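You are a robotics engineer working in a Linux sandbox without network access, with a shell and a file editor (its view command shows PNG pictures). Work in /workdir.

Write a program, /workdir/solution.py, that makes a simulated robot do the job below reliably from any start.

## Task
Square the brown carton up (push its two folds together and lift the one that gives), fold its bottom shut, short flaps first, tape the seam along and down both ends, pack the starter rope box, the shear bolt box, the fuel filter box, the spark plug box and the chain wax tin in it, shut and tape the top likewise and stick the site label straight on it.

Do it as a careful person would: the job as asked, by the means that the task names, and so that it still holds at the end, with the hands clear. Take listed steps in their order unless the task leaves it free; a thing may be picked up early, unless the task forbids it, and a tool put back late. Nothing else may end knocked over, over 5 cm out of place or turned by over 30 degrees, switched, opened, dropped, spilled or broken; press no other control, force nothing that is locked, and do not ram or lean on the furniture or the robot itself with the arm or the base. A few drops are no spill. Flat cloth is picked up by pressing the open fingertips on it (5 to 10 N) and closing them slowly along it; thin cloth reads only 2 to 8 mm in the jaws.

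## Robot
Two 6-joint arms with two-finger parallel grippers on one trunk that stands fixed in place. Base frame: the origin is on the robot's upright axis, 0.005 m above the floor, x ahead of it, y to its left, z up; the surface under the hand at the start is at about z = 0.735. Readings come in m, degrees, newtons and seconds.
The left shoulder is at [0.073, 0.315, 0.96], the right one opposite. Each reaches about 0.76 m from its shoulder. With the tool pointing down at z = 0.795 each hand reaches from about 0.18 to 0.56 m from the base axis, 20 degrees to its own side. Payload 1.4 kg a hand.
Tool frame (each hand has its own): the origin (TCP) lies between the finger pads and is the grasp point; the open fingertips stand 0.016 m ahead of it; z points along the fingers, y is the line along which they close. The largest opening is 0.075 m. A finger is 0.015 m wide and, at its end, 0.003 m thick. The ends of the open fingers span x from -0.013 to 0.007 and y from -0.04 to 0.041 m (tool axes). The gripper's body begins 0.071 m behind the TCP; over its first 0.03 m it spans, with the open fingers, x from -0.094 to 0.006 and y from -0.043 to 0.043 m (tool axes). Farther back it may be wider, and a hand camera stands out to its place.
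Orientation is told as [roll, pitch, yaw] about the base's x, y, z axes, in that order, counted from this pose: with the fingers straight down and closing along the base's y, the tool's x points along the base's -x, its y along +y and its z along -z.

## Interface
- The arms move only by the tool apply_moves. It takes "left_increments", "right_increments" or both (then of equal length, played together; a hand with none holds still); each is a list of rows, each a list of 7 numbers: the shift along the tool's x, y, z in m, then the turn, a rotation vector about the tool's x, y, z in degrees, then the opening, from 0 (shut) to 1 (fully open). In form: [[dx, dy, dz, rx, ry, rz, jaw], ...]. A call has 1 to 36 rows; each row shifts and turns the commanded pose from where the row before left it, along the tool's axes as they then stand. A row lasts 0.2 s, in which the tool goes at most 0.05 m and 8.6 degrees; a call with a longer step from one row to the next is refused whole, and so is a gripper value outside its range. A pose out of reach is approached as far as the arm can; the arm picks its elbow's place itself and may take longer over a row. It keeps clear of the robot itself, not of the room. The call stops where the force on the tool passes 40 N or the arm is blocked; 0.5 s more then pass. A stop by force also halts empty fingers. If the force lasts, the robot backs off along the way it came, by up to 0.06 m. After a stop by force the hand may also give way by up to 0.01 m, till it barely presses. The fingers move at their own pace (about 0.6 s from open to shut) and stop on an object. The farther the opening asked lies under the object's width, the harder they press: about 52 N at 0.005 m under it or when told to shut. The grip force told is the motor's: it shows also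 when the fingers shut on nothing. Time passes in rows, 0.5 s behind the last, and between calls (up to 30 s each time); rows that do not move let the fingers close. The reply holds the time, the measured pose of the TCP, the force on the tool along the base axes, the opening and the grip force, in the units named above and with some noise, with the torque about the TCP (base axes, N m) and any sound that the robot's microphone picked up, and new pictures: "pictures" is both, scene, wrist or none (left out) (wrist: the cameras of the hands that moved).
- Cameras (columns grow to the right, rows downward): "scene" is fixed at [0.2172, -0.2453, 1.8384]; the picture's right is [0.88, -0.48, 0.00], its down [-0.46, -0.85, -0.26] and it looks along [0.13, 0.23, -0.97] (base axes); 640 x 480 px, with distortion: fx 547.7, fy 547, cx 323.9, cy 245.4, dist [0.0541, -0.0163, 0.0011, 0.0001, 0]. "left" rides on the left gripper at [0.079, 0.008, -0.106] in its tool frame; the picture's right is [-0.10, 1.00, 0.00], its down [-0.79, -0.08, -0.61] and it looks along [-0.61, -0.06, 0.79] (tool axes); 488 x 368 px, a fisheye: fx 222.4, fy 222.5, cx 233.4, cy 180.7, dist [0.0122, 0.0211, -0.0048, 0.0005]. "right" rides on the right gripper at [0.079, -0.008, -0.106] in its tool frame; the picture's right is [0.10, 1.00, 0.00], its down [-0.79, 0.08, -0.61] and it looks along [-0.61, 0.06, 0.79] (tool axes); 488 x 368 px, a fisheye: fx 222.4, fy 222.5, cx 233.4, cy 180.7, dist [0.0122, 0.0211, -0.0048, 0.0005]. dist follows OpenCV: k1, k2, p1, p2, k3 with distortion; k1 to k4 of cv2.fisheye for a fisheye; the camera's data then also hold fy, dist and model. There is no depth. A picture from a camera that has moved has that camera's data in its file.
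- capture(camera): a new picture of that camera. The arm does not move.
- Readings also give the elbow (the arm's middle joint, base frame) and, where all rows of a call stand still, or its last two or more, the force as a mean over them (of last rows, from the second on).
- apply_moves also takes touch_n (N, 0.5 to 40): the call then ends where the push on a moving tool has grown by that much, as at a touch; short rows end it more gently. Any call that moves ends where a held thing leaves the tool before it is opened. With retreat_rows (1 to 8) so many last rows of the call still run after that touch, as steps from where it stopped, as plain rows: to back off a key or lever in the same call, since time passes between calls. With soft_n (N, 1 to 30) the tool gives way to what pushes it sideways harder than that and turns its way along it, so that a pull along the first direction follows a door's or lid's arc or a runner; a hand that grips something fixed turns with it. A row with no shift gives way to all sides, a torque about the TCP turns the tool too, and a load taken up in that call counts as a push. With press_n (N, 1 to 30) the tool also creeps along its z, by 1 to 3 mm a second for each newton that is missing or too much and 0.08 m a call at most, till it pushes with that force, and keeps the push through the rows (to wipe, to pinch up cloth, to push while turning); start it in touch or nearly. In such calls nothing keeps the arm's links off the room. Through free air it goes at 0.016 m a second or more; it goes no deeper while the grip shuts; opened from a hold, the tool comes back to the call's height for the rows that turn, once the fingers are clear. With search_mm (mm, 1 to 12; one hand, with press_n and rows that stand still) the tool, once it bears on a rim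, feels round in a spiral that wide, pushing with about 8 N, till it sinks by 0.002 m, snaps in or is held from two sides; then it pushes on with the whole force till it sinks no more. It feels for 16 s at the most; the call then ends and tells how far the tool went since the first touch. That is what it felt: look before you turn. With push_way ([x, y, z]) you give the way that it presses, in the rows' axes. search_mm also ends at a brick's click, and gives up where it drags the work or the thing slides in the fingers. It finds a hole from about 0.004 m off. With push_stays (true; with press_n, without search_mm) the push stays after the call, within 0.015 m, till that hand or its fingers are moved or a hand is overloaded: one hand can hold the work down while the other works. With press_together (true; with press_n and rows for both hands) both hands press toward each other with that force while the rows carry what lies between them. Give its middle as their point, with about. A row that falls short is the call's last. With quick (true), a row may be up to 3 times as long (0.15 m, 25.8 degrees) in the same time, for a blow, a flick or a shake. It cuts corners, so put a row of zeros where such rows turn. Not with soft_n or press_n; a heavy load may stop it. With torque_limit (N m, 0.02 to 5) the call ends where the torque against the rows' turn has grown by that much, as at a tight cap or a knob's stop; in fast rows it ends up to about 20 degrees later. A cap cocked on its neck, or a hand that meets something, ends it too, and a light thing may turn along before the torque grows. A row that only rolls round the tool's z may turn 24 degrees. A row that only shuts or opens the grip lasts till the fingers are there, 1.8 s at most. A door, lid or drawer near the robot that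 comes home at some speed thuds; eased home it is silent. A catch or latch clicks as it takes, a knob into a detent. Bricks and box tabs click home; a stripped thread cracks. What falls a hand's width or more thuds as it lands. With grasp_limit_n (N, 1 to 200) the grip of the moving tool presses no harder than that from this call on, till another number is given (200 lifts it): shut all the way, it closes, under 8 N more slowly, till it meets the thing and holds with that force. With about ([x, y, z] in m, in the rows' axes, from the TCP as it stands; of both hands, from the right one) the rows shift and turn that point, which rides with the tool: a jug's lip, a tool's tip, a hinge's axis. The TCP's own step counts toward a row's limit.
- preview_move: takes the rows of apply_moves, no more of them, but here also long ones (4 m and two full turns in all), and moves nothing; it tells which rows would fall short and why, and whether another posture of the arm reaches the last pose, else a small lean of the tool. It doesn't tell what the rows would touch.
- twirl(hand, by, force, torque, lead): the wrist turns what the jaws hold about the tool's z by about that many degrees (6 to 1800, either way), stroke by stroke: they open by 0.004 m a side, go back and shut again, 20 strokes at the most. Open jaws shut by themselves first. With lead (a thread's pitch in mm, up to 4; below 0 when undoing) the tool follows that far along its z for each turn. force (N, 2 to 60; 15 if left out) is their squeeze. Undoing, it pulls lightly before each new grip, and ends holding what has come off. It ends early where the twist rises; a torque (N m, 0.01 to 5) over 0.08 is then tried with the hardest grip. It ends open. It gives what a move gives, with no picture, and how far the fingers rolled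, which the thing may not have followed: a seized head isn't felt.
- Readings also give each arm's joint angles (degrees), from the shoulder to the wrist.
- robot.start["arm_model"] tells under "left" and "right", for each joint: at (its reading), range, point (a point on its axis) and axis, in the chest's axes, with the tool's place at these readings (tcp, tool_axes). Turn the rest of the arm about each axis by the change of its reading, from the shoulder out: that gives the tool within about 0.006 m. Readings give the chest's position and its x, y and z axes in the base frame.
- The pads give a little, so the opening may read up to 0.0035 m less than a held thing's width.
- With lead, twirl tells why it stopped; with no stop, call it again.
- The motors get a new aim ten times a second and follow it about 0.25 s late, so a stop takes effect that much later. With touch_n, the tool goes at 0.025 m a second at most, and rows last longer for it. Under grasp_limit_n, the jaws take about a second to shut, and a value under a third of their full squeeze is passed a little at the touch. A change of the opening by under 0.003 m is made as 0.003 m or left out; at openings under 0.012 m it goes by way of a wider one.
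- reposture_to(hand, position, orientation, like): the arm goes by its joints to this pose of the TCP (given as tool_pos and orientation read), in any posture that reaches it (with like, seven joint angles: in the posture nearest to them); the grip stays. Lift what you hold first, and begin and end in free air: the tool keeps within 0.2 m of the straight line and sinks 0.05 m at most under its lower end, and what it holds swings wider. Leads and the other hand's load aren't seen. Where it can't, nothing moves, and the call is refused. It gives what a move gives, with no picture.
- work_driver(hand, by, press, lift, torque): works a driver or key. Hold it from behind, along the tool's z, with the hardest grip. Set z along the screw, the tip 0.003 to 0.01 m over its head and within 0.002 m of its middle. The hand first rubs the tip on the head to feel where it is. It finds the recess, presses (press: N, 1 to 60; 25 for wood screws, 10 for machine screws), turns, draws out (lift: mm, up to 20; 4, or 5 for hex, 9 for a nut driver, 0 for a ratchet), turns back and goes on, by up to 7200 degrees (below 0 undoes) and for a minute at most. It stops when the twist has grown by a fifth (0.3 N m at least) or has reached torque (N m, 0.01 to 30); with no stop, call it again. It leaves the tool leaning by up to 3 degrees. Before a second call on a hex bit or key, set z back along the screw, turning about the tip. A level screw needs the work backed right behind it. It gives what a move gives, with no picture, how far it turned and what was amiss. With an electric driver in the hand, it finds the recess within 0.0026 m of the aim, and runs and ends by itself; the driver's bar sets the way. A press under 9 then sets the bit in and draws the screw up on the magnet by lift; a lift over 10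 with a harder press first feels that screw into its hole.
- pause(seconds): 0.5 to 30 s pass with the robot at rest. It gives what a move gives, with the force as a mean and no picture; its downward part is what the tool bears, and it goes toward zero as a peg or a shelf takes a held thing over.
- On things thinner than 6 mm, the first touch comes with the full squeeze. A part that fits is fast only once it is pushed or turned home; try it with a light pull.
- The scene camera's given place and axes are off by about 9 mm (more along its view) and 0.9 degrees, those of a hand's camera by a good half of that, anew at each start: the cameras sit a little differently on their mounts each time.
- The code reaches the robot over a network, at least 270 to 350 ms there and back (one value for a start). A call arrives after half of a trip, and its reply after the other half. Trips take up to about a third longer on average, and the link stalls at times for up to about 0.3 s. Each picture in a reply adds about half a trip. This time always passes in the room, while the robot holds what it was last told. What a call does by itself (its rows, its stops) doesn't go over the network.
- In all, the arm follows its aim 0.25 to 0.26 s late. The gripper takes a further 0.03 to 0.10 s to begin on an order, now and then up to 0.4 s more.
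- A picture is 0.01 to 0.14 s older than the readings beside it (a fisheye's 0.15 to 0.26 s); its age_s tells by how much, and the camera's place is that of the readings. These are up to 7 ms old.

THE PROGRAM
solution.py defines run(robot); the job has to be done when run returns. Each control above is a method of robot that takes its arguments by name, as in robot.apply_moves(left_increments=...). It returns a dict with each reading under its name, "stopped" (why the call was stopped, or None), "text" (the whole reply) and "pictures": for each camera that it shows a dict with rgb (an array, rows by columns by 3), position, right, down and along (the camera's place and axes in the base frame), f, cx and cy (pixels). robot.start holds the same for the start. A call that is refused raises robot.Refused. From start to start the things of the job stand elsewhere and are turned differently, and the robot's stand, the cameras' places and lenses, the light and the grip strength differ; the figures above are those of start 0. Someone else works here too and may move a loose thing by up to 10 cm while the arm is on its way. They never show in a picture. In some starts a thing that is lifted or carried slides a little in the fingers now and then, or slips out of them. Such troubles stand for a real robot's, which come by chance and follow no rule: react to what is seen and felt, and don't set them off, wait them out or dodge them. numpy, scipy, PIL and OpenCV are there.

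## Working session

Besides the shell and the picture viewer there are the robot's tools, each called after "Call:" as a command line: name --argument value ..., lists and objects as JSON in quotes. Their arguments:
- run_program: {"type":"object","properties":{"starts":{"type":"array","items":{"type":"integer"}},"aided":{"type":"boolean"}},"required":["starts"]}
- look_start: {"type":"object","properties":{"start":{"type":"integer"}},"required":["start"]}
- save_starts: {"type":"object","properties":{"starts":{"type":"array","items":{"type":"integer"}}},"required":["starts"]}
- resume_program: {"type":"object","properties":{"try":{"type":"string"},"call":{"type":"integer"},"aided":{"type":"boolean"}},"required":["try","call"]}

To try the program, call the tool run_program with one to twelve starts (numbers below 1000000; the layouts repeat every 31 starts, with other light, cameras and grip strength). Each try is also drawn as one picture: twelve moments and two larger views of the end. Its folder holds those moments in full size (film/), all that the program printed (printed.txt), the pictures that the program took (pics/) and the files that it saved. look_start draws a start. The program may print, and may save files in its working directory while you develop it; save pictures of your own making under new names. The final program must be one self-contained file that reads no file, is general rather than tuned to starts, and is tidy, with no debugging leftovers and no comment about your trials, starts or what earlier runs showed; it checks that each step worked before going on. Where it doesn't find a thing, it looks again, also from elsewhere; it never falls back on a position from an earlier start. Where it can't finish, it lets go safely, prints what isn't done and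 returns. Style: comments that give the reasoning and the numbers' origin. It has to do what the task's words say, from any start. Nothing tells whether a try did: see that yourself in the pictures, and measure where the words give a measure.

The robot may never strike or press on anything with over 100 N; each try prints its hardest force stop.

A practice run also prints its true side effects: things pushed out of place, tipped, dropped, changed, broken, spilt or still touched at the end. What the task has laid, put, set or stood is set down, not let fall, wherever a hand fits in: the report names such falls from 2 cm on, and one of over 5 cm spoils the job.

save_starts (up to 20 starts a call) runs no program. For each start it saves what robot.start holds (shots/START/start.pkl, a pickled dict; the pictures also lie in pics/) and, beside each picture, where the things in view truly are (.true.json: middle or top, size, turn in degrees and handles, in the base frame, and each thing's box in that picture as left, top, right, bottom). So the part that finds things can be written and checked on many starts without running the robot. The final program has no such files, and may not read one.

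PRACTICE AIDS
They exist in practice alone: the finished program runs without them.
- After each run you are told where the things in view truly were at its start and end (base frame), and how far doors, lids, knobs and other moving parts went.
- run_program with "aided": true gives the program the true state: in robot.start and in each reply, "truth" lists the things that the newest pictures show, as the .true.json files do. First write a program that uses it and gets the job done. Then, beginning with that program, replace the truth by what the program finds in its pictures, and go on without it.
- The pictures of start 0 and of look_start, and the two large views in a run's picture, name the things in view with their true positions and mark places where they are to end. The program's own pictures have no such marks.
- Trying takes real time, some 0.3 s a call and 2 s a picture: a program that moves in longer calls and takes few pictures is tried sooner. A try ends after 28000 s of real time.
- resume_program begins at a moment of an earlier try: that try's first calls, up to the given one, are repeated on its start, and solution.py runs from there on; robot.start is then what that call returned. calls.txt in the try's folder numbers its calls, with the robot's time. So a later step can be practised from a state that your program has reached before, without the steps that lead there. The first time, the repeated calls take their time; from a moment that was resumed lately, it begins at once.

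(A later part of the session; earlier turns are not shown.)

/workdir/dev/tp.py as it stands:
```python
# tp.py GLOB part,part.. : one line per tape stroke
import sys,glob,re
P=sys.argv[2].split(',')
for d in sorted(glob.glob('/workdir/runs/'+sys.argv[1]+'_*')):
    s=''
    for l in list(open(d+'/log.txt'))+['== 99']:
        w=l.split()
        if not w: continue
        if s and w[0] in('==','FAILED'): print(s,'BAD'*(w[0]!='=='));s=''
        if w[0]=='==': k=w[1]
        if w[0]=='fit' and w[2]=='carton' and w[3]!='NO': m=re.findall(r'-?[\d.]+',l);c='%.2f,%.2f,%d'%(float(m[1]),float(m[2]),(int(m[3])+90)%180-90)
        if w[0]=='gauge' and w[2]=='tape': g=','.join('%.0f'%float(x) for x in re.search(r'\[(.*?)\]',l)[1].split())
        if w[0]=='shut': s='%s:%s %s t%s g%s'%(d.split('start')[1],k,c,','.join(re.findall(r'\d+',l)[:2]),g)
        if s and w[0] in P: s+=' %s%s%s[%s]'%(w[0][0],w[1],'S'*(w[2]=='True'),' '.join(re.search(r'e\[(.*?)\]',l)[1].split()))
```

```bash
cd /workdir && wc -l src/*.py && cat src/l_taping.py
```

```text
   170 src/a_geometry.py
   220 src/b_motion.py
   173 src/c_cameras.py
   177 src/d_shapes.py
   202 src/e_sight.py
   241 src/f_things.py
   316 src/g_bench.py
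   198 src/h_carrying.py
   172 src/i_squaring.py
   309 src/j_spots.py
    99 src/k_flaps.py
   160 src/l_taping.py
    65 src/m_packing.py
   125 src/n_label.py
    68 src/z_run.py
  2695 total


# ---------------------------------------------------------------- taping

TAB = 0.046  # the leaflet shows the tape about this far down each end
RIPS = 11  # for the whole strip: a rip is heard for about every 3 cm, and a snap where it parts
Stroke = namedtuple("Stroke", "start far_wall onto_top first_part along to_edge round_edge near_wall tab_end cut away")
# The gun's slant from the upright has to keep its side plate off the far edge, which a skew helps,
# and its blade and roll off the near one. With cost: the slants at both walls, and the skew.
GUN_TILTS = [((far - 12) / 1500 + (48 - near) / 2000, (far, near, skew))
             for far, skew in ((12, 8), (15, 11), (18, 14)) for near in (48, 43)]


def stroke_for(top, seat, far, near, skew):
    """The roller's way up the far wall, along the seam and down the near wall, where the gun is
    tilted until the blade bites. Pushing round a corner, it would slip back; so it goes free there.
    The tape takes some 5 N to unwind, which holds the roller back by up to 2 cm."""
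    def at(x, z, slant, yaw=0.0, push=(0, 0)):
        attitude = turn(Z, yaw) @ turn(X, 90) @ turn(Z, slant - 90) @ inv(seat)
        return touching(top, [x, 0, z], attitude, apply(seat, ROLLER), [push[0], 0, push[1]], None)

    wall, level = LONG / 2 + CARD + ROLLER_RADIUS, CARD + ROLLER_RADIUS - 0.002
    over = 22 + (far - 12) * 1.5
    steep = min(over - 2, 24)  # keeps the handle 2 cm from the left hand
    tab_end = [at(-wall - 0.002, -TAB, near, 7, (5, 0))] * 2
    return Stroke(
        [off(at(wall + 0.016, 0.045, over + 5, -skew), -0.1 * top[:3, 1]), at(wall + 0.016, 0, far + 6, -skew),
         at(wall + 0.014, -TAB, far + 3, -skew), at(wall - 0.002, -TAB, far, -skew),
         *[at(wall - 0.002, -TAB, far, -skew, (-6.5, 0))] * 2],
        [at(wall - 0.002, -0.025, far + 1, -skew, (-6.5, 0)), at(wall - 0.002, -0.005, far + 5, -skew, (-6, 0)),
         at(wall, 0.006, far + 8, -skew / 2), at(wall, level + 0.012, over + 6)],
        [at(0.087, level + 0.012, over + 2), at(0.086, level, over + 2),
         *[at(0.086, level, over + 2, 0, (0, -5))] * 2],
        [at(0.055, level, steep, 0, (0, -10)), at(0.068, level, steep)],
        [at(0.055, level, steep, 0, (0, -10)), at(-0.095, level, near, 0, (0, -10))],
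        [at(-0.104, level, near, 0, (0, -8)), at(-0.104, level, near)],
        [at(-wall - 0.01, level + 0.004, near, 3), at(-wall - 0.012, -0.018, near, 7),
         *[at(-wall - 0.002, -0.014, near + 4, 7, (2, 0))] * 2],  # a wall met early stands the gun up
        [at(-wall - 0.002, -0.012, near, 7, (4.5, 0)), *tab_end],
        tab_end,
        [at(-wall, -TAB, 34, 3, (5, 0)), at(-wall - 0.005, -TAB - 0.003, 22, 0, (4, 0))],
        [at(-wall - 0.005, -TAB, 22), at(-wall - 0.03, -TAB, 22), at(-wall - 0.025, 0.04, 32)])


def shutting_paths(top):
    """The open fingers land on both long flaps and close as they press them down."""
    for yaw, pitch in [*itertools.product((-40, -30, -50), (40, 48)), (-30, 32)]:
        def at(angle, force, height=0.0):
            y, z = apply(turn(X, angle), [0, CARD, 0.06])[1:]
            gap = min((SHORT + 2 * y - 0.003) / cos(yaw), OPENING)
            return touching(top, [-0.062, 0, z + height - 0.003], hand(0 * Z, yaw, pitch), [0.006, 0, TIP], -force * Z, gap)
        yield (abs(yaw + 40) + abs(pitch - 40)) / 5000, [
            at(48, 0, 0.05), at(48, 0), *(at(angle, (angle - 48) / 4) for angle in range(55, 91, 7)), at(90, 20)]


def steadying_paths(top):
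    """A fingertip bears on the taped part of the left flap."""
    for yaw, pitch in itertools.product((-75, -60, -90, -45), (38, 48, 28)):
        def at(height, force=0):
            return touching(top, [0.025, 0.045, CARD + height - 0.003], hand(0 * Z, yaw, pitch), [0.006, 0, TIP], -force * Z)
        yield (abs(yaw + 75) + abs(pitch - 38)) / 5000, [off(at(0.05), 0.05 * top[:3, 1]), at(0.02), at(0), at(0, 20)]


def stroke_paths(top, seat):
    return [(cost, sum(stroke_for(top, seat, *tilt), [])) for cost, tilt in GUN_TILTS]


def taping_needs(bench, height):
    top, load = shift(z=height), bench.gun.as_load(Gun.grasp(), np.eye(4))
    return [Need(bench.right, stroke_paths(top, load.seat), load),
            Need(bench.left, list(shutting_paths(top))), Need(bench.left, list(steadying_paths(top)))]


def seam_is_covered(carton, view):
    """The tape is a much deeper brown than the card beside it, or paler where it shines."""
    points = [[(x, y, CARD) for x in np.linspace(-0.1, 0.1, 11)] for y in (-0.048, -0.012, 0.012, 0.048)]
    pixels = view.project(apply(carton.top, points))
    blue = np.log(sample(cv2.blur(view.rgb[..., 2], (3, 3)), pixels) + 1.0)
    deeper = (blue[[0, 3]].mean(0) - blue[1:3].min(0))[sample(unhidden(view), pixels).all(0)]
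    LOG('  seam', (100 * deeper).astype(int))
    return (np.abs(deeper) > 0.08).sum() >= len(deeper) / 2


def tape_seam(bench):
    """The left hand holds the flaps shut and the carton still while the right one runs the gun."""
    left, right = bench.arms
    carton = bench.carton
    needs = taping_needs(bench, carton.top[2, 3])
    if room_at(ahead(carton.pose), needs, bench.fixtures()) <= 0:
        bring(bench, LENGTHWISE, needs)
    make_way(bench, [], ahead(carton.pose), needs, bench.goods)
    blocks = bench.obstacles(carton, bench.gun)
    take_for(bench, bench.gun, lambda load: best_room(right, stroke_paths(ahead(carton.top), load.seat), blocks, load))

    def gun_tilt():
        return choose(GUN_TILTS, lambda tilt: room(right, sum(stroke_for(ahead(carton.top), right.load.seat, *tilt), []), blocks),
                      "run the tape gun")

    shut = bench.reach_for(carton, lambda: {
        left: choose_path(left, shutting_paths(ahead(carton.top)), blocks, "hold the flaps shut"),
        right: stroke_for(ahead(carton.top), right.load.seat, *gun_tilt()).start})[left]
    gauge(bench, right)
    top, tilt = ahead(carton.top), gun_tilt()
    steady = choose_path(left, steadying_paths(top), blocks, "hold the carton")

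    def roll(part, feel=0 * Z, dodge=0.0):
        """Do a part of the stroke. Where it ends against the carton, that tells its place. If the
        roller has met an edge, the part is done again a little aside."""
        nonlocal top
        heard = bench.move({right: getattr(stroke_for(top, right.load.seat, *tilt), part)}, speed=0.045)["heard"]
        LOG('  ', part, heard.count("rip"), "snap" in heard, STATE(bench, [right]), TRUE()[-28:])
        if dodge and abs(right.miss[2]) > 0.015:
            top = top @ shift(dodge)
            return heard + roll(part, feel)
        if norm(right.miss) > 0.04:
            raise Failed("the tape gun is held up")
        top = top @ shift(*feel * (right.miss @ top[:3, :3]))
        return heard

    bench.move({left: shut}, speed=0.05, grasp_limit_n=200)
    LOG('   shut', tilt, STATE(bench, [left]), TRUE())
    top = shift(*left.miss[:2] * (not carton.taped)) @ top  # by the flaps it drags the carton along
    first = roll("start", X, 0.012) + roll("far_wall")
    middle = roll("onto_top", Z, -0.012) + roll("first_part")
    if "rip" in middle:
        carton.become(carton.shut())
    way_out = [(0, 0, 0), (-0.005, 0, 0.013), (-0.015, 0.1, 0.02)]
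    bench.move({left: [*(off(shut[-1], top[:3, :3] @ way) for way in way_out), steady[0]]})
    middle += roll("along")
    bench.move({left: steady}, speed=0.06)
    middle += roll("to_edge") + roll("round_edge", X, -0.012)
    last = roll("near_wall", X)
    if (first + middle + last).count("rip") < RIPS:
        top = top @ shift(z=-0.012)
        last += roll("tab_end")
    last += roll("cut") + roll("away")
    bench.move({left: steady[::-1]})
    views = bench.views_of(top[:3, 3], [left], 0.3, 15)
    bench.find(carton, views)
    if (first.count("rip") < 2 or (first + middle + last).count("rip") < RIPS - 1
            or "snap" in middle or "snap" not in last):
        raise Failed("the tape has not run from end to end in one piece")
    if not seam_is_covered(carton, views[0]):
        raise Failed("a part of the seam is bare")


def lay_gun_down(bench, anywhere):
    """Back to where it lay, give or take a little; for the time being, another place will do."""
    gun, carton = bench.gun, bench.carton
    places = [(np.hypot(x, y) / 5, gun.home @ shift(x, y)) for x, y in itertools.product((0, -0.015, 0.015), repeat=2)]
    load = gun.as_load(gun.grasp(), np.eye(4))
    homeward = swept_by(gun.arm, lowering(gun.home, load), load)
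    if anywhere:
        places += [(cost + AMPLE, pose) for cost, pose in parking_places(bench, gun)]
    elif distance_to(homeward, balls_on(carton.blocks())) < -0.004:
        bring(bench, LENGTHWISE, [], label_needs(bench, carton.top[2, 3]), homeward)
    put(bench, gun, places)
    astray = change_of(gun.home, gun.pose)
    if not anywhere and (norm(astray[:3]) > 0.033 or norm(astray[3:]) > 18):
        raise Failed("the tape gun is not back in its place")
```

```bash
cd /workdir && cat src/m_packing.py && cat src/z_run.py
```

```text
# ---------------------------------------------------------------- packing

# The short flaps sweep both ends of the carton, so everything goes lengthwise into its middle: the
# bolts on the rope at the far wall, the filter at the near wall, the plug between, the tin on top.
# For each: its place across the carton, the height of its foot, and the lean that keeps the wedge of
# the fingers off what is beside them. A leaning box is set on one edge and settles as the jaws open.
SLOTS = {"starter rope box": (0.044, 0, 22), "shear bolt box": (0.049, 0.024, 21),
         "fuel filter box": (-0.051, 0, -16), "spark plug box": (-0.006, 0, 5),
         "chain wax tin": (-0.015, 0.038, -5)}
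FLOOR = 1.5 * CARD  # one layer of flaps in the middle, two at the ends


def packing_paths(spot, load):
    """Down through the middle of the carton, and over to the thing's place only near the end.
    High up, the wrist cannot point straight down."""
    good = load.thing
    across, foot, lean = SLOTS[good.name]
    deep = 0.005 * (foot == 0)  # down there, camera and palm then have equal room
    foot += FLOOR + good.width / 2 * abs(sin(lean))
    for half, along, away in itertools.product((0, 180), (0, -0.003, 0.003, -0.006, 0.006), (0, 0.7)):
        yield abs(along) / 2, [
            Aim(spot @ shift(along, across * share, foot + height) @ turn(X, lean * share + away * pitch)
                @ turn(Z, half) @ shift(deep) @ inv(load.seat) @ turn(Y, -pitch), good.width + 0.007)
            for height, share, pitch in ((0.21 - foot, 0, 20), (0.11 - foot, 0, 7), (0.045, 1, 0),
                                         (0.008, 1, 0), (0, 1, 0))]


def packing_needs(goods):
    loads = [good.as_load(good.grasp(), np.eye(4)) for good in goods]
    return [Need(load.thing.arm, [option for option in packing_paths(np.eye(4), load) if not option[0]], load)
            for load in loads]


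def pack(bench, good):
    arm, carton = good.arm, bench.carton

    def best_for(load, brush=0.02):
        """The upright flaps give way, most of all at their rims, so the hand may brush them."""
        pliant = carton.at(shift(z=-0.014) @ carton.pose)
        pliant.flaps[:4] = np.minimum(pliant.flaps[:4], 2)
        blocks, walls = bench.fixtures(), pliant.blocks()
        return rate(packing_paths(turned_to(carton.pose, CROSSWISE), load), lambda path: min(
            room(arm, path, blocks, load), (room(arm, path, walls, load) + brush) / 2))

    if good.pose is None or not carton.holds(good.pose):
        if not arm.load.thing:
            later = packing_needs(bench.goods[bench.goods.index(good) + 1:]) + flap_needs(bench, carton.top[2, 3], True)
            hemmed_in = not access_to(good, bench.obstacles(*bench.loose))
            bring(bench, CROSSWISE, packing_needs([good]), later, access_to(good, bench.fixtures()) * hemmed_in)
        # A grasp may brush them 5 mm more than a straight one does. Leaning jaws would tilt the box.
        brush = 0.025 - min(2 * best_for(good.as_load(good.grasp(0), np.eye(4))).room, 0.02)
        take_for(bench, good, lambda load: best_for(load, brush).room if abs(load.seat[1, 1]) > 0.999 else -1)
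        bench.reach_for(carton, lambda: {arm: held(needed(best_for(arm.load).option, f"pack the {good.name}"))})
        gauge(bench, arm)
        path, seat = needed(best_for(arm.load).option, f"pack the {good.name}"), arm.load.seat
        set_down(bench, arm, path)
        views = bench.look([arm])
        LOG(INSIDE(bench), coloured(views, good.colour, apply(path[-1].pose @ seat, good.faces)))
        if coloured(views, good.colour, apply(path[-1].pose @ seat, good.faces)) < -0.3:
            bench.seen_in(good, views)  # hidden by the others, unless it is seen elsewhere
        if not carton.holds(good.pose):
            raise Failed(f"the {good.name} is not in the carton")
    good.pose = None


# ---------------------------------------------------------------- the job

def stand_up(bench):
    if not bench.carton.stands:
        if bench.carton.corner < SQUARE_ENOUGH:
            square_up(bench)
        tip_over(bench, CROSSWISE, later=flap_needs(bench, FLAP + HEIGHT, True))


def fold_short_flaps(bench):
    bring(bench, CROSSWISE, flap_needs(bench, bench.carton.top[2, 3], True))
    push_flaps(bench, lambda arm: overfolding_paths(ahead(bench.carton.top), arm), fold_flaps(bench), 92)


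def fold_long_flaps(bench, last):
    """At a spot that suits the taping too, and if it can what comes after that."""
    height = bench.carton.top[2, 3]
    bring(bench, LENGTHWISE, taping_needs(bench, height) + flap_needs(bench, height, False),
          label_needs(bench, height) if last else tipping_needs(bench, bench.carton.at(np.eye(4)).shut()),
          bench.gun.blocks_at_home() * last, 1.3 * MOVE_COST)
    fold_flaps(bench)


def turn_over(bench):
    carton = bench.carton
    if carton.taped and carton.stands:
        bring(bench, LENGTHWISE, tipping_needs(bench, carton.at(np.eye(4))))
        tip_over(bench, LENGTHWISE)
    if not carton.stands:
        tip_over(bench, LENGTHWISE)


def stand_clear(bench):
    for thing in filter(None, [arm.load.thing for arm in bench.arms]):
        put(bench, thing, [(-AMPLE, thing.home), *parking_places(bench, thing)])
    bench.travel({arm: Aim(arm.links(SURVEY[2])[-1], 0.03) for arm in bench.arms})


STEPS = [("look round", Bench.survey),
         ("square the carton up", square_up),
         ("stand it on end", stand_up),
         ("fold the bottom's short flaps", fold_short_flaps),
         ("fold the bottom's long flaps", fold_long_flaps, False),
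         ("tape the bottom", tape_seam),
         ("lay the tape gun down", lay_gun_down, True),
         ("turn the carton over", turn_over),
         *((f"pack the {name}", lambda bench, k: pack(bench, bench.goods[k]), k) for k, name in enumerate(GOODS)),
         ("fold the top's short flaps", fold_short_flaps),
         ("fold the top's long flaps", fold_long_flaps, True),
         ("tape the top", tape_seam),
         ("put the tape gun back", lay_gun_down, False),
         ("lay the label on", lay_label),
         ("press it down", press_label),
         ("take the hands away", stand_clear)]


def run(robot):
    bench = Bench(robot)
    for k, (_, step, *arguments) in enumerate(STEPS):
        try:
            persist(step, bench, *arguments)
        except Failed as trouble:
            print(f"Giving up, since {trouble}. Not done:", "; ".join(name for name, *_ in STEPS[k:]))
            with contextlib.suppress(Failed):
                stand_clear(bench)
            return
```

```bash
cd /workdir && cat src/h_carrying.py && cat src/f_things.py
```

```text
# ---------------------------------------------------------------- taking and putting down

def persist(step, bench, *arguments):
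    """Do a step that starts from what it sees; try again if it fails."""
    for tries_left in range(5, -1, -1):
        try:
            return step(bench, *arguments)
        except Failed as trouble:
            recover(bench)
            if not tries_left:
                raise
            print(f"Once more, since {trouble}.")


def recover(bench):
    """Get both hands into free air, and look for what has slipped out of them."""
    lost = [release(arm) for arm in bench.arms if arm.load.thing and has_slipped(arm)]
    bench.withdraw()
    for arm in bench.arms:  # in case the trouble came from that
        arm.astray = arm.astray or norm(arm.miss) > 0.008
    for thing in lost:
        search(bench, thing, bench.look())


def search(bench, thing, views):
    """Find a thing that has fallen. Only in the carton can it be hidden."""
    try:
        bench.find(thing, views)
    except Failed:
        if thing not in bench.goods or not bench.carton.holds(thing.pose):
            raise
        print(f"The {thing.name} was last held over the carton, and is not to be seen outside it.")


def has_slipped(arm):
    return arm.gap < arm.load.thing.width - 0.012


def release(arm):
    """Note that an arm's load now lies below where it was held."""
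    thing, pose = arm.load.thing, arm.pose @ arm.load.seat
    thing.take([*pose[:2, 3], yaw_of(pose)])
    arm.load = Load()
    return thing


def best_grasp(bench, thing, room_after=lambda load: AMPLE):
    """The path to a grasp for which room_after(load) says that the thing can be put down."""
    blocks = bench.obstacles(thing)

    def room_for(path):
        spare = room(thing.arm, path, blocks)
        return min(spare, room_after(thing.as_load(path[-1].pose))) if spare > 0 else spare

    return rate(thing.grasps(), room_for).option


def take(bench, thing, room_after):
    """Grasp and lift a thing, unless it is held already."""
    arm = thing.arm
    if arm.load.thing is thing:
        return
    path = bench.reach_for(thing, lambda: {
        arm: needed(best_grasp(bench, thing, room_after), f"take the {thing.name}")})[arm]
    bench.move({arm: path}, speed=0.06)
    if norm(arm.miss) < 0.012:
        bench.shut(arm, thing.grip)
    LOG('  take', thing.name, STATE(bench, [arm]))
    if abs(arm.gap - thing.width) > 0.007:
        bench.move({arm: [path[-1]] * 2 + path[::-1]}, speed=0.06)
        raise Failed(f"the grasp missed the {thing.name}")
    thing.home = thing.pose if thing.home is None else thing.home
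    # As far as the hand has missed its aim along the jaws' line, they have centred the thing.
    missed = nudge(change_of(path[-1].pose, arm.pose) * [1, 0, 1, 0, 1, 0])
    arm.load, thing.pose = thing.as_load(path[-1].pose @ missed), None
    bench.move({arm: [Aim(shift(z=0.05) @ path[-1].pose)]}, speed=0.06)


def check_hold(arm):
    if has_slipped(arm):
        raise Failed(f"the {arm.load.thing.name} has slipped out")


def gauge(bench, arm):
    """See how a load sits in the jaws: it may have slid or swivelled between them."""
    def pose(v):
        return arm.pose @ nudge([v[0], 0, v[1], 0, v[2], 0]) @ arm.load.seat

    thing, (view,) = arm.load.thing, bench.look([arm])
    check_hold(arm)
    del view.loads[arm]
    found = fit([view], lambda v: {thing.colour: apply(pose(v), thing.faces)}, [0, 0, 0],
                [0.006, 0.006, 6], FROM_AFAR)
    LOG('  gauge #%d' % G.n, thing.name, found.values * [1e3, 1e3, 1], found.match, found.shown, found.doubt * [1e3, 1e3, 1])
    if found.match > 0.5:
        arm.load = thing.as_load(arm.pose, pose(found.values))


def lowering(pose, load):
    """The path that sets a load down at a pose, with the gap to which the jaws will open."""
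    return [Aim(shift(z=height) @ pose @ inv(load.seat), min(load.thing.width + 0.02, OPENING))
            for height in (0.06, 0.01, -0.001)]


def held(path):
    """A path with the jaws left as they are."""
    return [aim._replace(gap=None) for aim in path]


def set_down(bench, arm, path):
    """Follow a path with the jaws shut, open them at its end and go back along it."""
    bench.move({arm: held(path)}, speed=0.06)
    LOG('  down', STATE(bench, [arm]))
    for aside in ((-0.005, 0.007), (0, -0.014), (0.005, 0.007)):
        if arm.miss[2] > 0.014:  # it has landed on an edge
            path = [aim._replace(pose=aim.pose @ shift(*aside)) for aim in path]
            bench.move({arm: held(path[-3:])}, speed=0.06)
            LOG('  down again', STATE(bench, [arm]))
    if arm.miss[2] > 0.03:
        bench.move({arm: held(path[::-1])}, speed=0.08)
        raise Failed(f"the {arm.load.thing.name} does not get down to its place")
    check_hold(arm)
    release(arm)
    bench.move({arm: [path[-1]] * 2 + path[::-1]}, speed=0.08)


def parking_places(bench, thing, keep_out=(), grasp=None):
    """Free places for a thing; they cost least where it is easily taken again, far from the carton."""
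    arm, blocks = thing.arm, bench.obstacles(thing) + [hull(bench.carton, bench.carton.pose, 0.015)]
    places = np.array([placed(*arm.shoulder[:2, 3], thing.height, way * arm.side) @ placed(far, 0, 0, yaw)
                       for way in range(-45, 91, 3) for far in np.arange(0.2, 0.63, 0.02) for yaw in (0, -35, 35)])
    around = moved(places, balls_on([block(*box) for box in thing.boxes]))
    places = places[(bench.on_table(around).min(1) > 0.015) & (distance_to(blocks, around) > 0.03)
                    & (distance_to(keep_out, around) > 0.025)]
    q, margin = arm.joints_for(places @ (thing.grasp() if grasp is None else grasp))
    spare = np.minimum(0.001 * margin, distance_to(bench.obstacles(thing), arm_balls(arm.links(q), OPENING)))
    costs = (0.006 * (spare < 0.005) + 0.001 * np.clip(14 - margin, 0, 14) + np.clip(AMPLE - spare, 0, AMPLE) / 4
             + np.maximum(0.36 - norm((places - bench.carton.pose)[:, :3, 3]), 0) / 50)
    return list(zip(costs, places))


def put(bench, thing, places, regrasp=True):
    """Put a thing at the best of some (cost, pose) places."""
    arm, blocks = thing.arm, bench.obstacles(thing)

    def best_place(load):
        return rate(places, lambda pose: room(arm, lowering(pose, load), blocks, load))

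    (take_for if regrasp else take)(bench, thing, lambda load: best_place(load).room)
    path = lowering(needed(best_place(arm.load).option, f"put the {thing.name} down"), arm.load)
    bench.approach({arm: held(path)})
    set_down(bench, arm, path)
    bench.find(thing, bench.look([arm]))


def best_drawing(thing, blocks):
    return rate(thing.drawing_paths(),
                lambda path: room(thing.arm, path, blocks, thing.as_load(path[1].pose, thing.pose))).option


def access_to(thing, blocks):
    """The blocks that an arm sweeps to grasp a thing, or else to draw it nearer."""
    path = best_path(thing.arm, thing.grasps(), blocks) or best_drawing(thing, blocks)
    return swept_by(thing.arm, path, thing.as_load(path[1].pose, thing.pose)) if path else []


def get_at(bench, thing):
    """For a thing that cannot be grasped: put aside what is in the way, or draw the thing nearer."""
    arm = thing.arm
    others = [other for other in bench.loose if other.pose is not None and best_grasp(bench, other)]
    make_way(bench, access_to(thing, bench.obstacles(thing, *others)), things=others)
    if best_grasp(bench, thing):
        return
    paths = bench.reach_for(thing, lambda: {
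        arm: needed(best_drawing(thing, bench.obstacles(thing)), f"reach the {thing.name}")})
    LOG('  draw', thing.name)
    bench.move(paths, speed=0.05, grasp_limit_n=200)
    thing.pose = paths[arm][-1].pose @ inv(paths[arm][0].pose) @ thing.pose
    bench.find(thing, bench.look([arm]))


def take_for(bench, thing, room_after):
    """Take a thing by a grasp that suits some work. If it lies or is held such that there is none,
    it is first put where it can be taken better."""
    arm = thing.arm
    if arm.load.thing not in (None, thing):
        put(bench, arm.load.thing, parking_places(bench, arm.load.thing))
    for _ in range(3):
        if not arm.load.thing and not best_grasp(bench, thing):
            get_at(bench, thing)
    if room_after(arm.load) <= 0 if arm.load.thing else not best_grasp(bench, thing, room_after):
        LOG('  regrasp', thing.name)
        grasp = choose([(k / 1000, thing.grasp(pitch)) for k, pitch in enumerate(thing.pitches)],
                       lambda grasp: room_after(thing.as_load(grasp, np.eye(4))), f"handle the {thing.name}")
        put(bench, thing, parking_places(bench, thing, grasp=grasp), regrasp=False)
    take(bench, thing, room_after)


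# ---------------------------------------------------------------- the things on the table

class Thing:
    """A rigid thing that lies on the table: how it looks, the room it takes, and where it is."""

    def __init__(self, name, colour, faces, boxes, yaws, height=0.0, weight=0.0, centre=(0, 0, 0)):
        self.name, self.colour, self.faces, self.boxes = name, colour, faces, boxes
        self.yaws = yaws  # the ways it may lie
        self.height = height  # of its frame over the table
        self.weight, self.centre = weight, centre
        self.pose = None  # while it is not found yet, in a hand or packed
        self.home = None  # where it was first taken from
        self.arm = None  # the one on its side of the table
        self.neighbours = []

    def blocks(self):
        return [] if self.pose is None else [block(*box, self.pose) for box in self.boxes]

    def blocks_at_home(self):
        return [] if self.home is None else [block(*box, self.home) for box in self.boxes]

    def screens(self):
        """The blocks of the other things that are high enough to hide a part of this one."""
        blocks = [each for other in self.neighbours for each in Thing.blocks(other)]
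        return [(pose, half) for pose, half in blocks if pose[2, 3] + half[2] > 0.02]

    def facing(self, tool):
        return self.pose

    def as_load(self, tool, pose=None):
        """What a tool will carry that grasps the thing where it lies, or holds it at a pose."""
        seat = inv(tool) @ (self.facing(tool) if pose is None else pose)
        blocks = [block(*box, seat) for box in self.boxes]
        return Load(self, self.weight, apply(seat, self.centre), seat, blocks, balls_on(blocks))

    def fit_at(self, views, x, y, yaw):
        def model(v):
            return {self.colour: apply(placed(v[0], v[1], self.height, v[2]), self.faces)}
        return fit(views, model, [x, y, yaw], [0.02, 0.02, 12 if len(self.yaws) > 1 else 1e-3],
                   screens=self.screens())

    def take(self, values):
        self.pose = placed(*values[:2], self.height, values[2])

    def accept(self, found):
        """Take a fit's values if it is good; less will do if it only confirms what was believed."""
        stayed = self.pose is not None and norm(found.values[:2] - self.pose[:2, 3]) < 0.012
        good = found.match > (0.4 if stayed else 0.55) and found.shown > 100
        if good:
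            self.take(found.values)
        return good

    def refit(self, views):
        """Correct the pose by views in which the thing should be about where it was."""
        return self.accept(self.fit_at(views, *self.pose[:2, 3], yaw_of(self.pose)))

    def fits_on(self, views, free):
        level = self.height + self.faces[..., 2].mean()
        plan = np.where(free, from_above(views, self.colour, level), -1)
        return [self.fit_at(views, x, y, yaw)
                for score, x, y, yaw in likely_places(plan, self.faces, self.yaws)[:6] if score > 0.15]

    def best_fit(self, views, free):
        """Look for the thing where it was and on all the free cells of the ground plan."""
        fits = self.fits_on(views, free)
        if self.pose is not None:
            fits.append(self.fit_at(views, *self.pose[:2, 3], yaw_of(self.pose)))
        return max(fits, key=lambda found: found.match, default=Fit(np.zeros(3), 0, 0, None))


class Gun(Thing):
    width, grip = 0.022, 200  # of its handle; as hard as the jaws can
    pitches = 34, 28, 20, 10, 0

    def __init__(self):
        super().__init__("tape gun", "gun", np.vstack([GUN_HANDLE, GUN_ROLL]), GUN_BOXES,
                         range(-110, 71, 10), GUN_HALF, 4.3, (0.015, -0.005, 0))

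    @staticmethod
    def grasp(pitch=34):
        """Across the handle, just behind the roll. More pitch would put the camera on the handle."""
        return hand([-0.04 - 0.0012 * max(25 - pitch, 0), HANDLE_Y, -0.015], 0, pitch)

    def grasps(self):
        for pitch in self.pitches:
            yield (34 - pitch) / 3000, [Aim(shift(z=height) @ self.pose @ self.grasp(pitch), 0.05)
                                        for height in (0.08, 0)]

    def drawing_paths(self):
        """Taken nearer to the handle's end, it cannot be lifted but drawn along the table."""
        inward = unit((self.arm.shoulder - self.pose)[:3, 3] * [1, 1, 0])
        for back, pitch, far, way in itertools.product((0.08, 0.11, 0.14), (25, 34, 44), (0.07, 0.04), (0, -40, 40)):
            grasp = self.pose @ hand([-back, HANDLE_Y, -0.01], 0, pitch)
            drawn = shift(*far * apply(turn(Z, way), inward)) @ grasp
            yield (back - far) / 20 + abs(way) / 2e4, [
                Aim(shift(z=0.06) @ grasp, 0.05), Aim(grasp, 0.05), *[Aim(grasp, 0)] * 4, Aim(drawn, 0),
                *[Aim(drawn, 0.05)] * 3, Aim(shift(z=0.06) @ drawn, 0.05)]


class Good(Thing):
    """One of the things to pack; its frame is in the middle of its foot."""

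    grip = 12  # newtons; a light box is spoilt by a hard grip
    pitches = -2, -5, 1, 5, 12, -12, 24, 36, 48

    def __init__(self, name, colour, size):
        self.size = length, width, height = size
        self.width, self.round = width, length == width
        box = (-length / 2, length / 2, -width / 2, width / 2, 0, height)
        outline = circle(0, 0, length / 2) if self.round else rectangle(*box[:4])
        super().__init__(name, colour, prism(outline, 0, height), [box],
                         [0] if self.round else range(0, 180, 30), 0.0, 0.7, height / 2 * Z)

    def facing(self, tool):
        """Of its poses that look alike, the one whose y is nearest to the tool's."""
        off = wrap(yaw_of(tool @ turn(Z, 90)) - 90 - yaw_of(self.pose))
        return self.pose @ turn(Z, off if self.round else 180 * (abs(off) > 90))

    def grasp(self, pitch=-3, lean=0):
        """Across its width, half way down. Held off its middle, it would swivel between the pads."""
        return hand([0.012 * sin(pitch), 0, self.size[2] / 2 + 0.002], 0, pitch, lean)

    def grasps(self):
        outward = np.degrees(np.arctan2(*(self.pose - self.arm.shoulder)[1::-1, 3]))
        yaws = outward + np.arange(-75, 76, 25) if self.round else yaw_of(self.pose) + np.array([0, 180])
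        gap = min(self.width + 0.022, OPENING)
        for yaw, pitch, lean in itertools.product(yaws, self.pitches, (0, -8, 8, -16, 16)):
            rise = gap / 2 * abs(sin(lean))  # of one open finger, while the other sinks as much
            pose = placed(*self.pose[:2, 3], -rise, yaw) @ self.grasp(pitch, lean)
            if 4 * rise < self.size[2] + 0.004:
                yield (abs(pitch) / 6000 + abs(lean) / 2000 + abs(wrap(yaw - outward)) / 1e5,
                       [Aim(shift(z=height) @ pose, gap) for height in (0.06, 0.03, 0)])

    def drawing_paths(self):
        """Two slanting fingers reach 12 mm down behind its far edge and draw it along."""
        for yaw, pitch, far, aside in itertools.product(range(0, 360, 30 if self.round else 90),
                                                        (30, 40, 46, 51, 56), (0.08, 0.05), (0, 0.25, -0.25)):
            deep, wide = np.roll(self.size[:2], yaw // 90)
            yield pitch / 1e4 + (0.08 - far) / 10 + abs(aside) / 100, [
                touching(self.pose @ turn(Z, yaw), [deep / 2 + out - way, aside * way, self.size[2] + up],
                         hand(0 * Z, 0, pitch), [0.006, 0, TIP - 0.012 / cos(pitch)], gap=wide / 2)
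                for out, up, way in ((0.008, 0.05, 0), (0.008, 0, 0), (0, 0, far / 2), (0, 0, far), (0.008, 0.05, far))]


class Carton(Thing):
    """The carton, with its frame on the table under its middle. It changes shape: corner is the
    angle between its walls, flaps how far each is folded in, and tilt how it rests."""

    name, colour, yaws, height, pose = "carton", "card", range(-135, -40, 5), 0.0, None

    def __init__(self):
        self.corner, self.flaps, self.tilt = 2.0, np.zeros(8), turn(X, 90)
        self.taped = False  # whether the flaps at +z are

    def at(self, pose):
        """A likeness of the carton at another pose."""
        other = copy.copy(self)
        other.pose, other.flaps = pose, self.flaps.copy()
        return other

    def become(self, other):
        vars(self).update(vars(other))

    def shut(self):
        """Its likeness with the upper flaps taped down."""
        other = self.at(self.pose)
        other.corner, other.flaps[:4], other.taped = 90.0, 90, True
        return other

    def tipped(self, goal):
        """Its likeness after a quarter turn away from the robot. When it then stands, its ends are
        renamed so that +z is up."""
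        other = self.at(goal)
        other.tilt = (turn(Y, 90) @ inv(ahead(self.pose)) @ self.pose @ self.tilt).round()
        if other.tilt[2, 2] < 0:
            other.tilt, other.flaps = other.tilt @ turn(Y, 180), np.roll(self.flaps, 4)
            other.corner, other.taped = 180 - self.corner, False
        if other.tilt[2, 2] > 0:
            other.pose, other.tilt = goal @ other.tilt, np.eye(4)
        other.yaws = yaw_of(other.pose) + np.arange(-40, 41, 8)
        return other

    @property
    def stands(self):
        return self.tilt[2, 2] > 0.5

    def holds(self, pose):
        return (np.abs(inv(self.pose) @ pose)[:2, 3] < [LONG / 2, SHORT / 2]).all()

    def shape(self, corner, flaps):
        faces = apply(self.tilt, carton_faces(corner, flaps))
        return faces - faces[..., 2].min() * Z

    @property
    def faces(self):
        return self.shape(self.corner, self.flaps)

    @property
    def boxes(self):
        return [np.c_[self.faces.min((0, 1)), self.faces.max((0, 1))].ravel()]

    @property
    def body(self):
        """The frame in its middle."""
        return resting(self.pose, self.tilt, carton_faces(self.corner, self.flaps))

    @property
    def top(self):
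        """The frame between the hinges of the standing carton's upper long flaps."""
        return self.body @ shift(z=HEIGHT / 2)

    def blocks(self):
        if self.pose is None:
            return []
        return [block(-length / 2, length / 2, -CARD, 0, 0, depth, self.body @ pose)
                for pose, length, depth in carton_panels(self.corner, self.flaps)]

    def fit_at(self, views, x, y, yaw):
        def model(v):
            return {"card": apply(placed(v[0], v[1], 0, v[2]),
                                  self.shape(v[3], np.r_[v[4:], self.flaps[4:]]))}
        return fit(views, model, [x, y, yaw, self.corner, *self.flaps[:4]],
                   [0.03, 0.03, 10, 10 if self.flaps.max() < 80 else 0.5, *np.where(self.taped, 0.01, 2 + self.flaps[:4] / 10)], FROM_AFAR,
                   self.screens())

    def take(self, values):
        super().take(values)
        self.corner, self.flaps[:4] = values[3] if values[3] > AJAR else 2.0, values[4:]
        self.yaws = values[2] + np.arange(-80, 81, 8)

    def fits_on(self, views, free):
        """Until it is tipped up, it may have opened by any angle."""
        believed, fits = self.corner, []
        opening = self.pose is not None and np.allclose(self.tilt, turn(X, 90))
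        for self.corner in (2, 25, 55, 85) if opening else [believed]:
            fits += super().fits_on(views, free)
            fits += [self.fit_at(views, *self.pose[:2, 3], yaw_of(self.pose))] if opening else []
        self.corner = believed
        return fits
```

```bash
cd /workdir && python3 dev/tp.py '13[37]' round_edge,near_wall | cut -c1-230
```

```text
43:5 0.44,-0.04,17 t18,48 g-1,2,2 r0[-7 0 -8] n1[-2 4 0] 
43:15 0.43,-0.03,15 t12,48 g1,0,2 r0[-5 -3 -6] n1[-1 1 1] 
44:5 0.48,-0.14,-6 t12,48 g1,-0,1 r1[-11 15 9] n0[17 12 37] BAD
44:5 0.50,-0.14,-1 t15,48 g1,1,1 r1[-5 -1 -4] n1[0 3 3] 
45:5 0.50,-0.09,7 t18,48 g3,-1,1 r1[-9 0 -6] n1[0 3 2] 
47:5 0.46,-0.12,-1 t12,48 g1,2,1 r1[-4 -2 -4] n1[-1 4 7] 
47:15 0.48,-0.07,9 t12,48 g1,2,1 r1[-10 1 -8] n1[-2 4 0] 
48:5 0.42,-0.07,12 t15,48 g-0,-1,6 r0[-7 0 -5] n1[-1 4 6] 
48:15 0.44,-0.07,14 t15,43 g3,-1,2 r0[-4 0 -3] n1[-2 2 1] 
53:5 0.38,-0.04,20 t15,43 g1,-1,1 r0[-6 1 -2] n1[-2 4 2] 
53:15 0.46,-0.02,21 t18,48 g0,2,3 r0[-6 -2 -4] n1[0 0 3] BAD
53:15 0.45,-0.02,20 t18,48 g0,-1,-1 r1[-5 -3 -2] n1[0 0 5] 
54:5 0.41,-0.02,17 t15,48 g1,-1,1 r1[-6 -2 -5] n1[-2 2 3] 
54:15 0.43,0.01,26 t18,48 g0,-0,1 r0[-5 -5 -4] n1[0 0 2] 
58:5 0.48,-0.14,0 t15,48 g0,1,1 r0[-4 0 -3] n2[0 3 2] 
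58:15 0.48,-0.10,8 t15,48 g2,-0,0 r0[-3 -4 -3] n1[1 1 5] 
59:5 0.44,-0.04,18 t18,48 g2,-5,3 r1[-7 -3 -7] n1[-2 2 1] 
59:15 0.43,-0.01,21 t15,48 g1,-3,2 r1[-5 -4 -4] n1[-1 1 2] 
60:5 0.42,-0.12,2 t12,43 g1,-1,2 r1[-6 1 -6] n1[0 3 3] 
60:15 0.43,-0.04,16 t12,48 g-0,1,1 r1[-7 0 -8] n1[-2 4 -1] 
61:5 0.42,-0.04,19 t18,48 g2,-2,1 r0[-4 -2 -3] n1[-1 1 4] 
61:15 0.44,-0.02,25 t18,43 g2,-7,4 r1[-4 -2 -4] n1[-2 1 1] 
73:5 0.40,0.01,24 t18,48 g2,-2,1 r0[-2 -2 -2] n2[-1 3 4] 
73:15 0.43,0.04,28 t18,48 g3,-1,1 r0[-3 -2 -2] n1[-1 1 3] 
62:5 0.40,-0.07,13 t15,43 g1,-1,2 r0[-6 -3 -4] n2[0 1 4] 
62:15 0.44,-0.05,15 t15,48 g2,-2,1 r0[-4 -4 -4] n1[-1 0 2] 
63:5 0.47,-0.04,13 t18,48 g1,-1,2 r0[-5 -4 -3] n1[0 1 5] 
63:15 0.49,-0.08,11 t18,48 g0,-1,2 r0[-5 0 -3] n1[0 4 6] 
64:5 0.50,-0.12,7 t18,48 g1,-1,1 r1[-15 11 10] n0[16 16 38] BAD
64:5 0.51,-0.12,3 t18,48 g1,0,0 r0[-7 0 -2] n1[1 0 5] 
64:15 0.46,-0.01,16 t15,48 g0,1,0 r1[-6 -5 -7] n1[-1 1 3] 
65:5 0.39,-0.02,19 t15,48 g3,-1,0 r1[-6 -2 -1] n1[-2 3 8] 
65:15 0.44,-0.04,26 t18,48 g4,-3,1 r0[-7 0 -3] n1[-2 4 6] 
66:5 0.41,-0.12,6 t15,43 g3,3,5 r0[-6 -2 -5] n0[-1 0 5] 
66:15 0.43,-0.05,20 t15,43 g0,3,5 r1[-5 0 -2] n1[-2 3 1] 
67:5 0.46,-0.10,12 t18,48 g2,-4,2 r0[-4 -3 -6] n1[0 0 2] 
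67:15 0.44,0.03,22 t15,48 g0,-2,1 r0[-5 -3 -10] n1[-1 2 0] 
68:5 0.44,-0.17,-7 t12,43 g6,6,8 r1[16 4 25] r0[-9 13 8] n0[10 3 12] BAD
68:5 0.44,-0.19,-9 t12,43 g-6,-8,-6 r1[-9 14 7] n0[21 12 35] BAD
68:5 0.47,-0.19,-3 t15,48 g-0,-0,1 r1[-7 -2 -8] n1[-1 -1 -3] 
68:15 0.45,-0.20,2 t15,43 g6,5,10 BAD
69:5 0.42,-0.12,5 t15,43 g3,-2,5 r1[-3 -3 -5] n1[-1 1 1] 
69:15 0.44,-0.07,13 t15,43 g2,-1,1 r1[-4 -1 -5] n1[-1 2 -1] 
70:5 0.42,-0.12,0 t12,43 g5,3,4 r0[-8 0 -4] n0[0 0 7] BAD
70:5 0.42,-0.13,0 t12,43 g0,1,0 r1[-8 -2 -5] n0[2 -4 4] BAD
70:5 0.42,-0.14,4 t15,43 g-2,-4,-2 r1[-4 -2 -4] n1[-1 -1 3] 
70:15 0.43,-0.04,26 t18,48 g1,-1,1 r1[-3 -2 -6] n1[0 1 2] 
72:5 0.42,-0.07,7 t12,48 g3,-2,2 r1[-6 -2 -7] n1[0 2 6] BAD
72:5 0.42,-0.08,4 t12,43 g0,0,0 r0[-3 -5 -5] n2[0 -4 0] 
72:15 0.44,-0.04,15 t12,48 g3,-4,2 r1[-10 -2 -8] n1[-1 2 2] 
75:5 0.48,-0.17,1 t18,48 g1,-0,2 r1[-12 2 -4] n1[-1 5 6] 
76:5 0.50,-0.10,6 t18,48 g-0,-1,5 r1[-12 12 8] n0[16 18 37] BAD
76:5 0.50,-0.10,4 t18,48 g2,-1,-1 r0[-4 -1 -3] n2[0 2 4] 
76:15 0.48,-0.07,15 t18,48 g1,0,1 r0[-4 -1 -5] n1[-1 3 5] 
```

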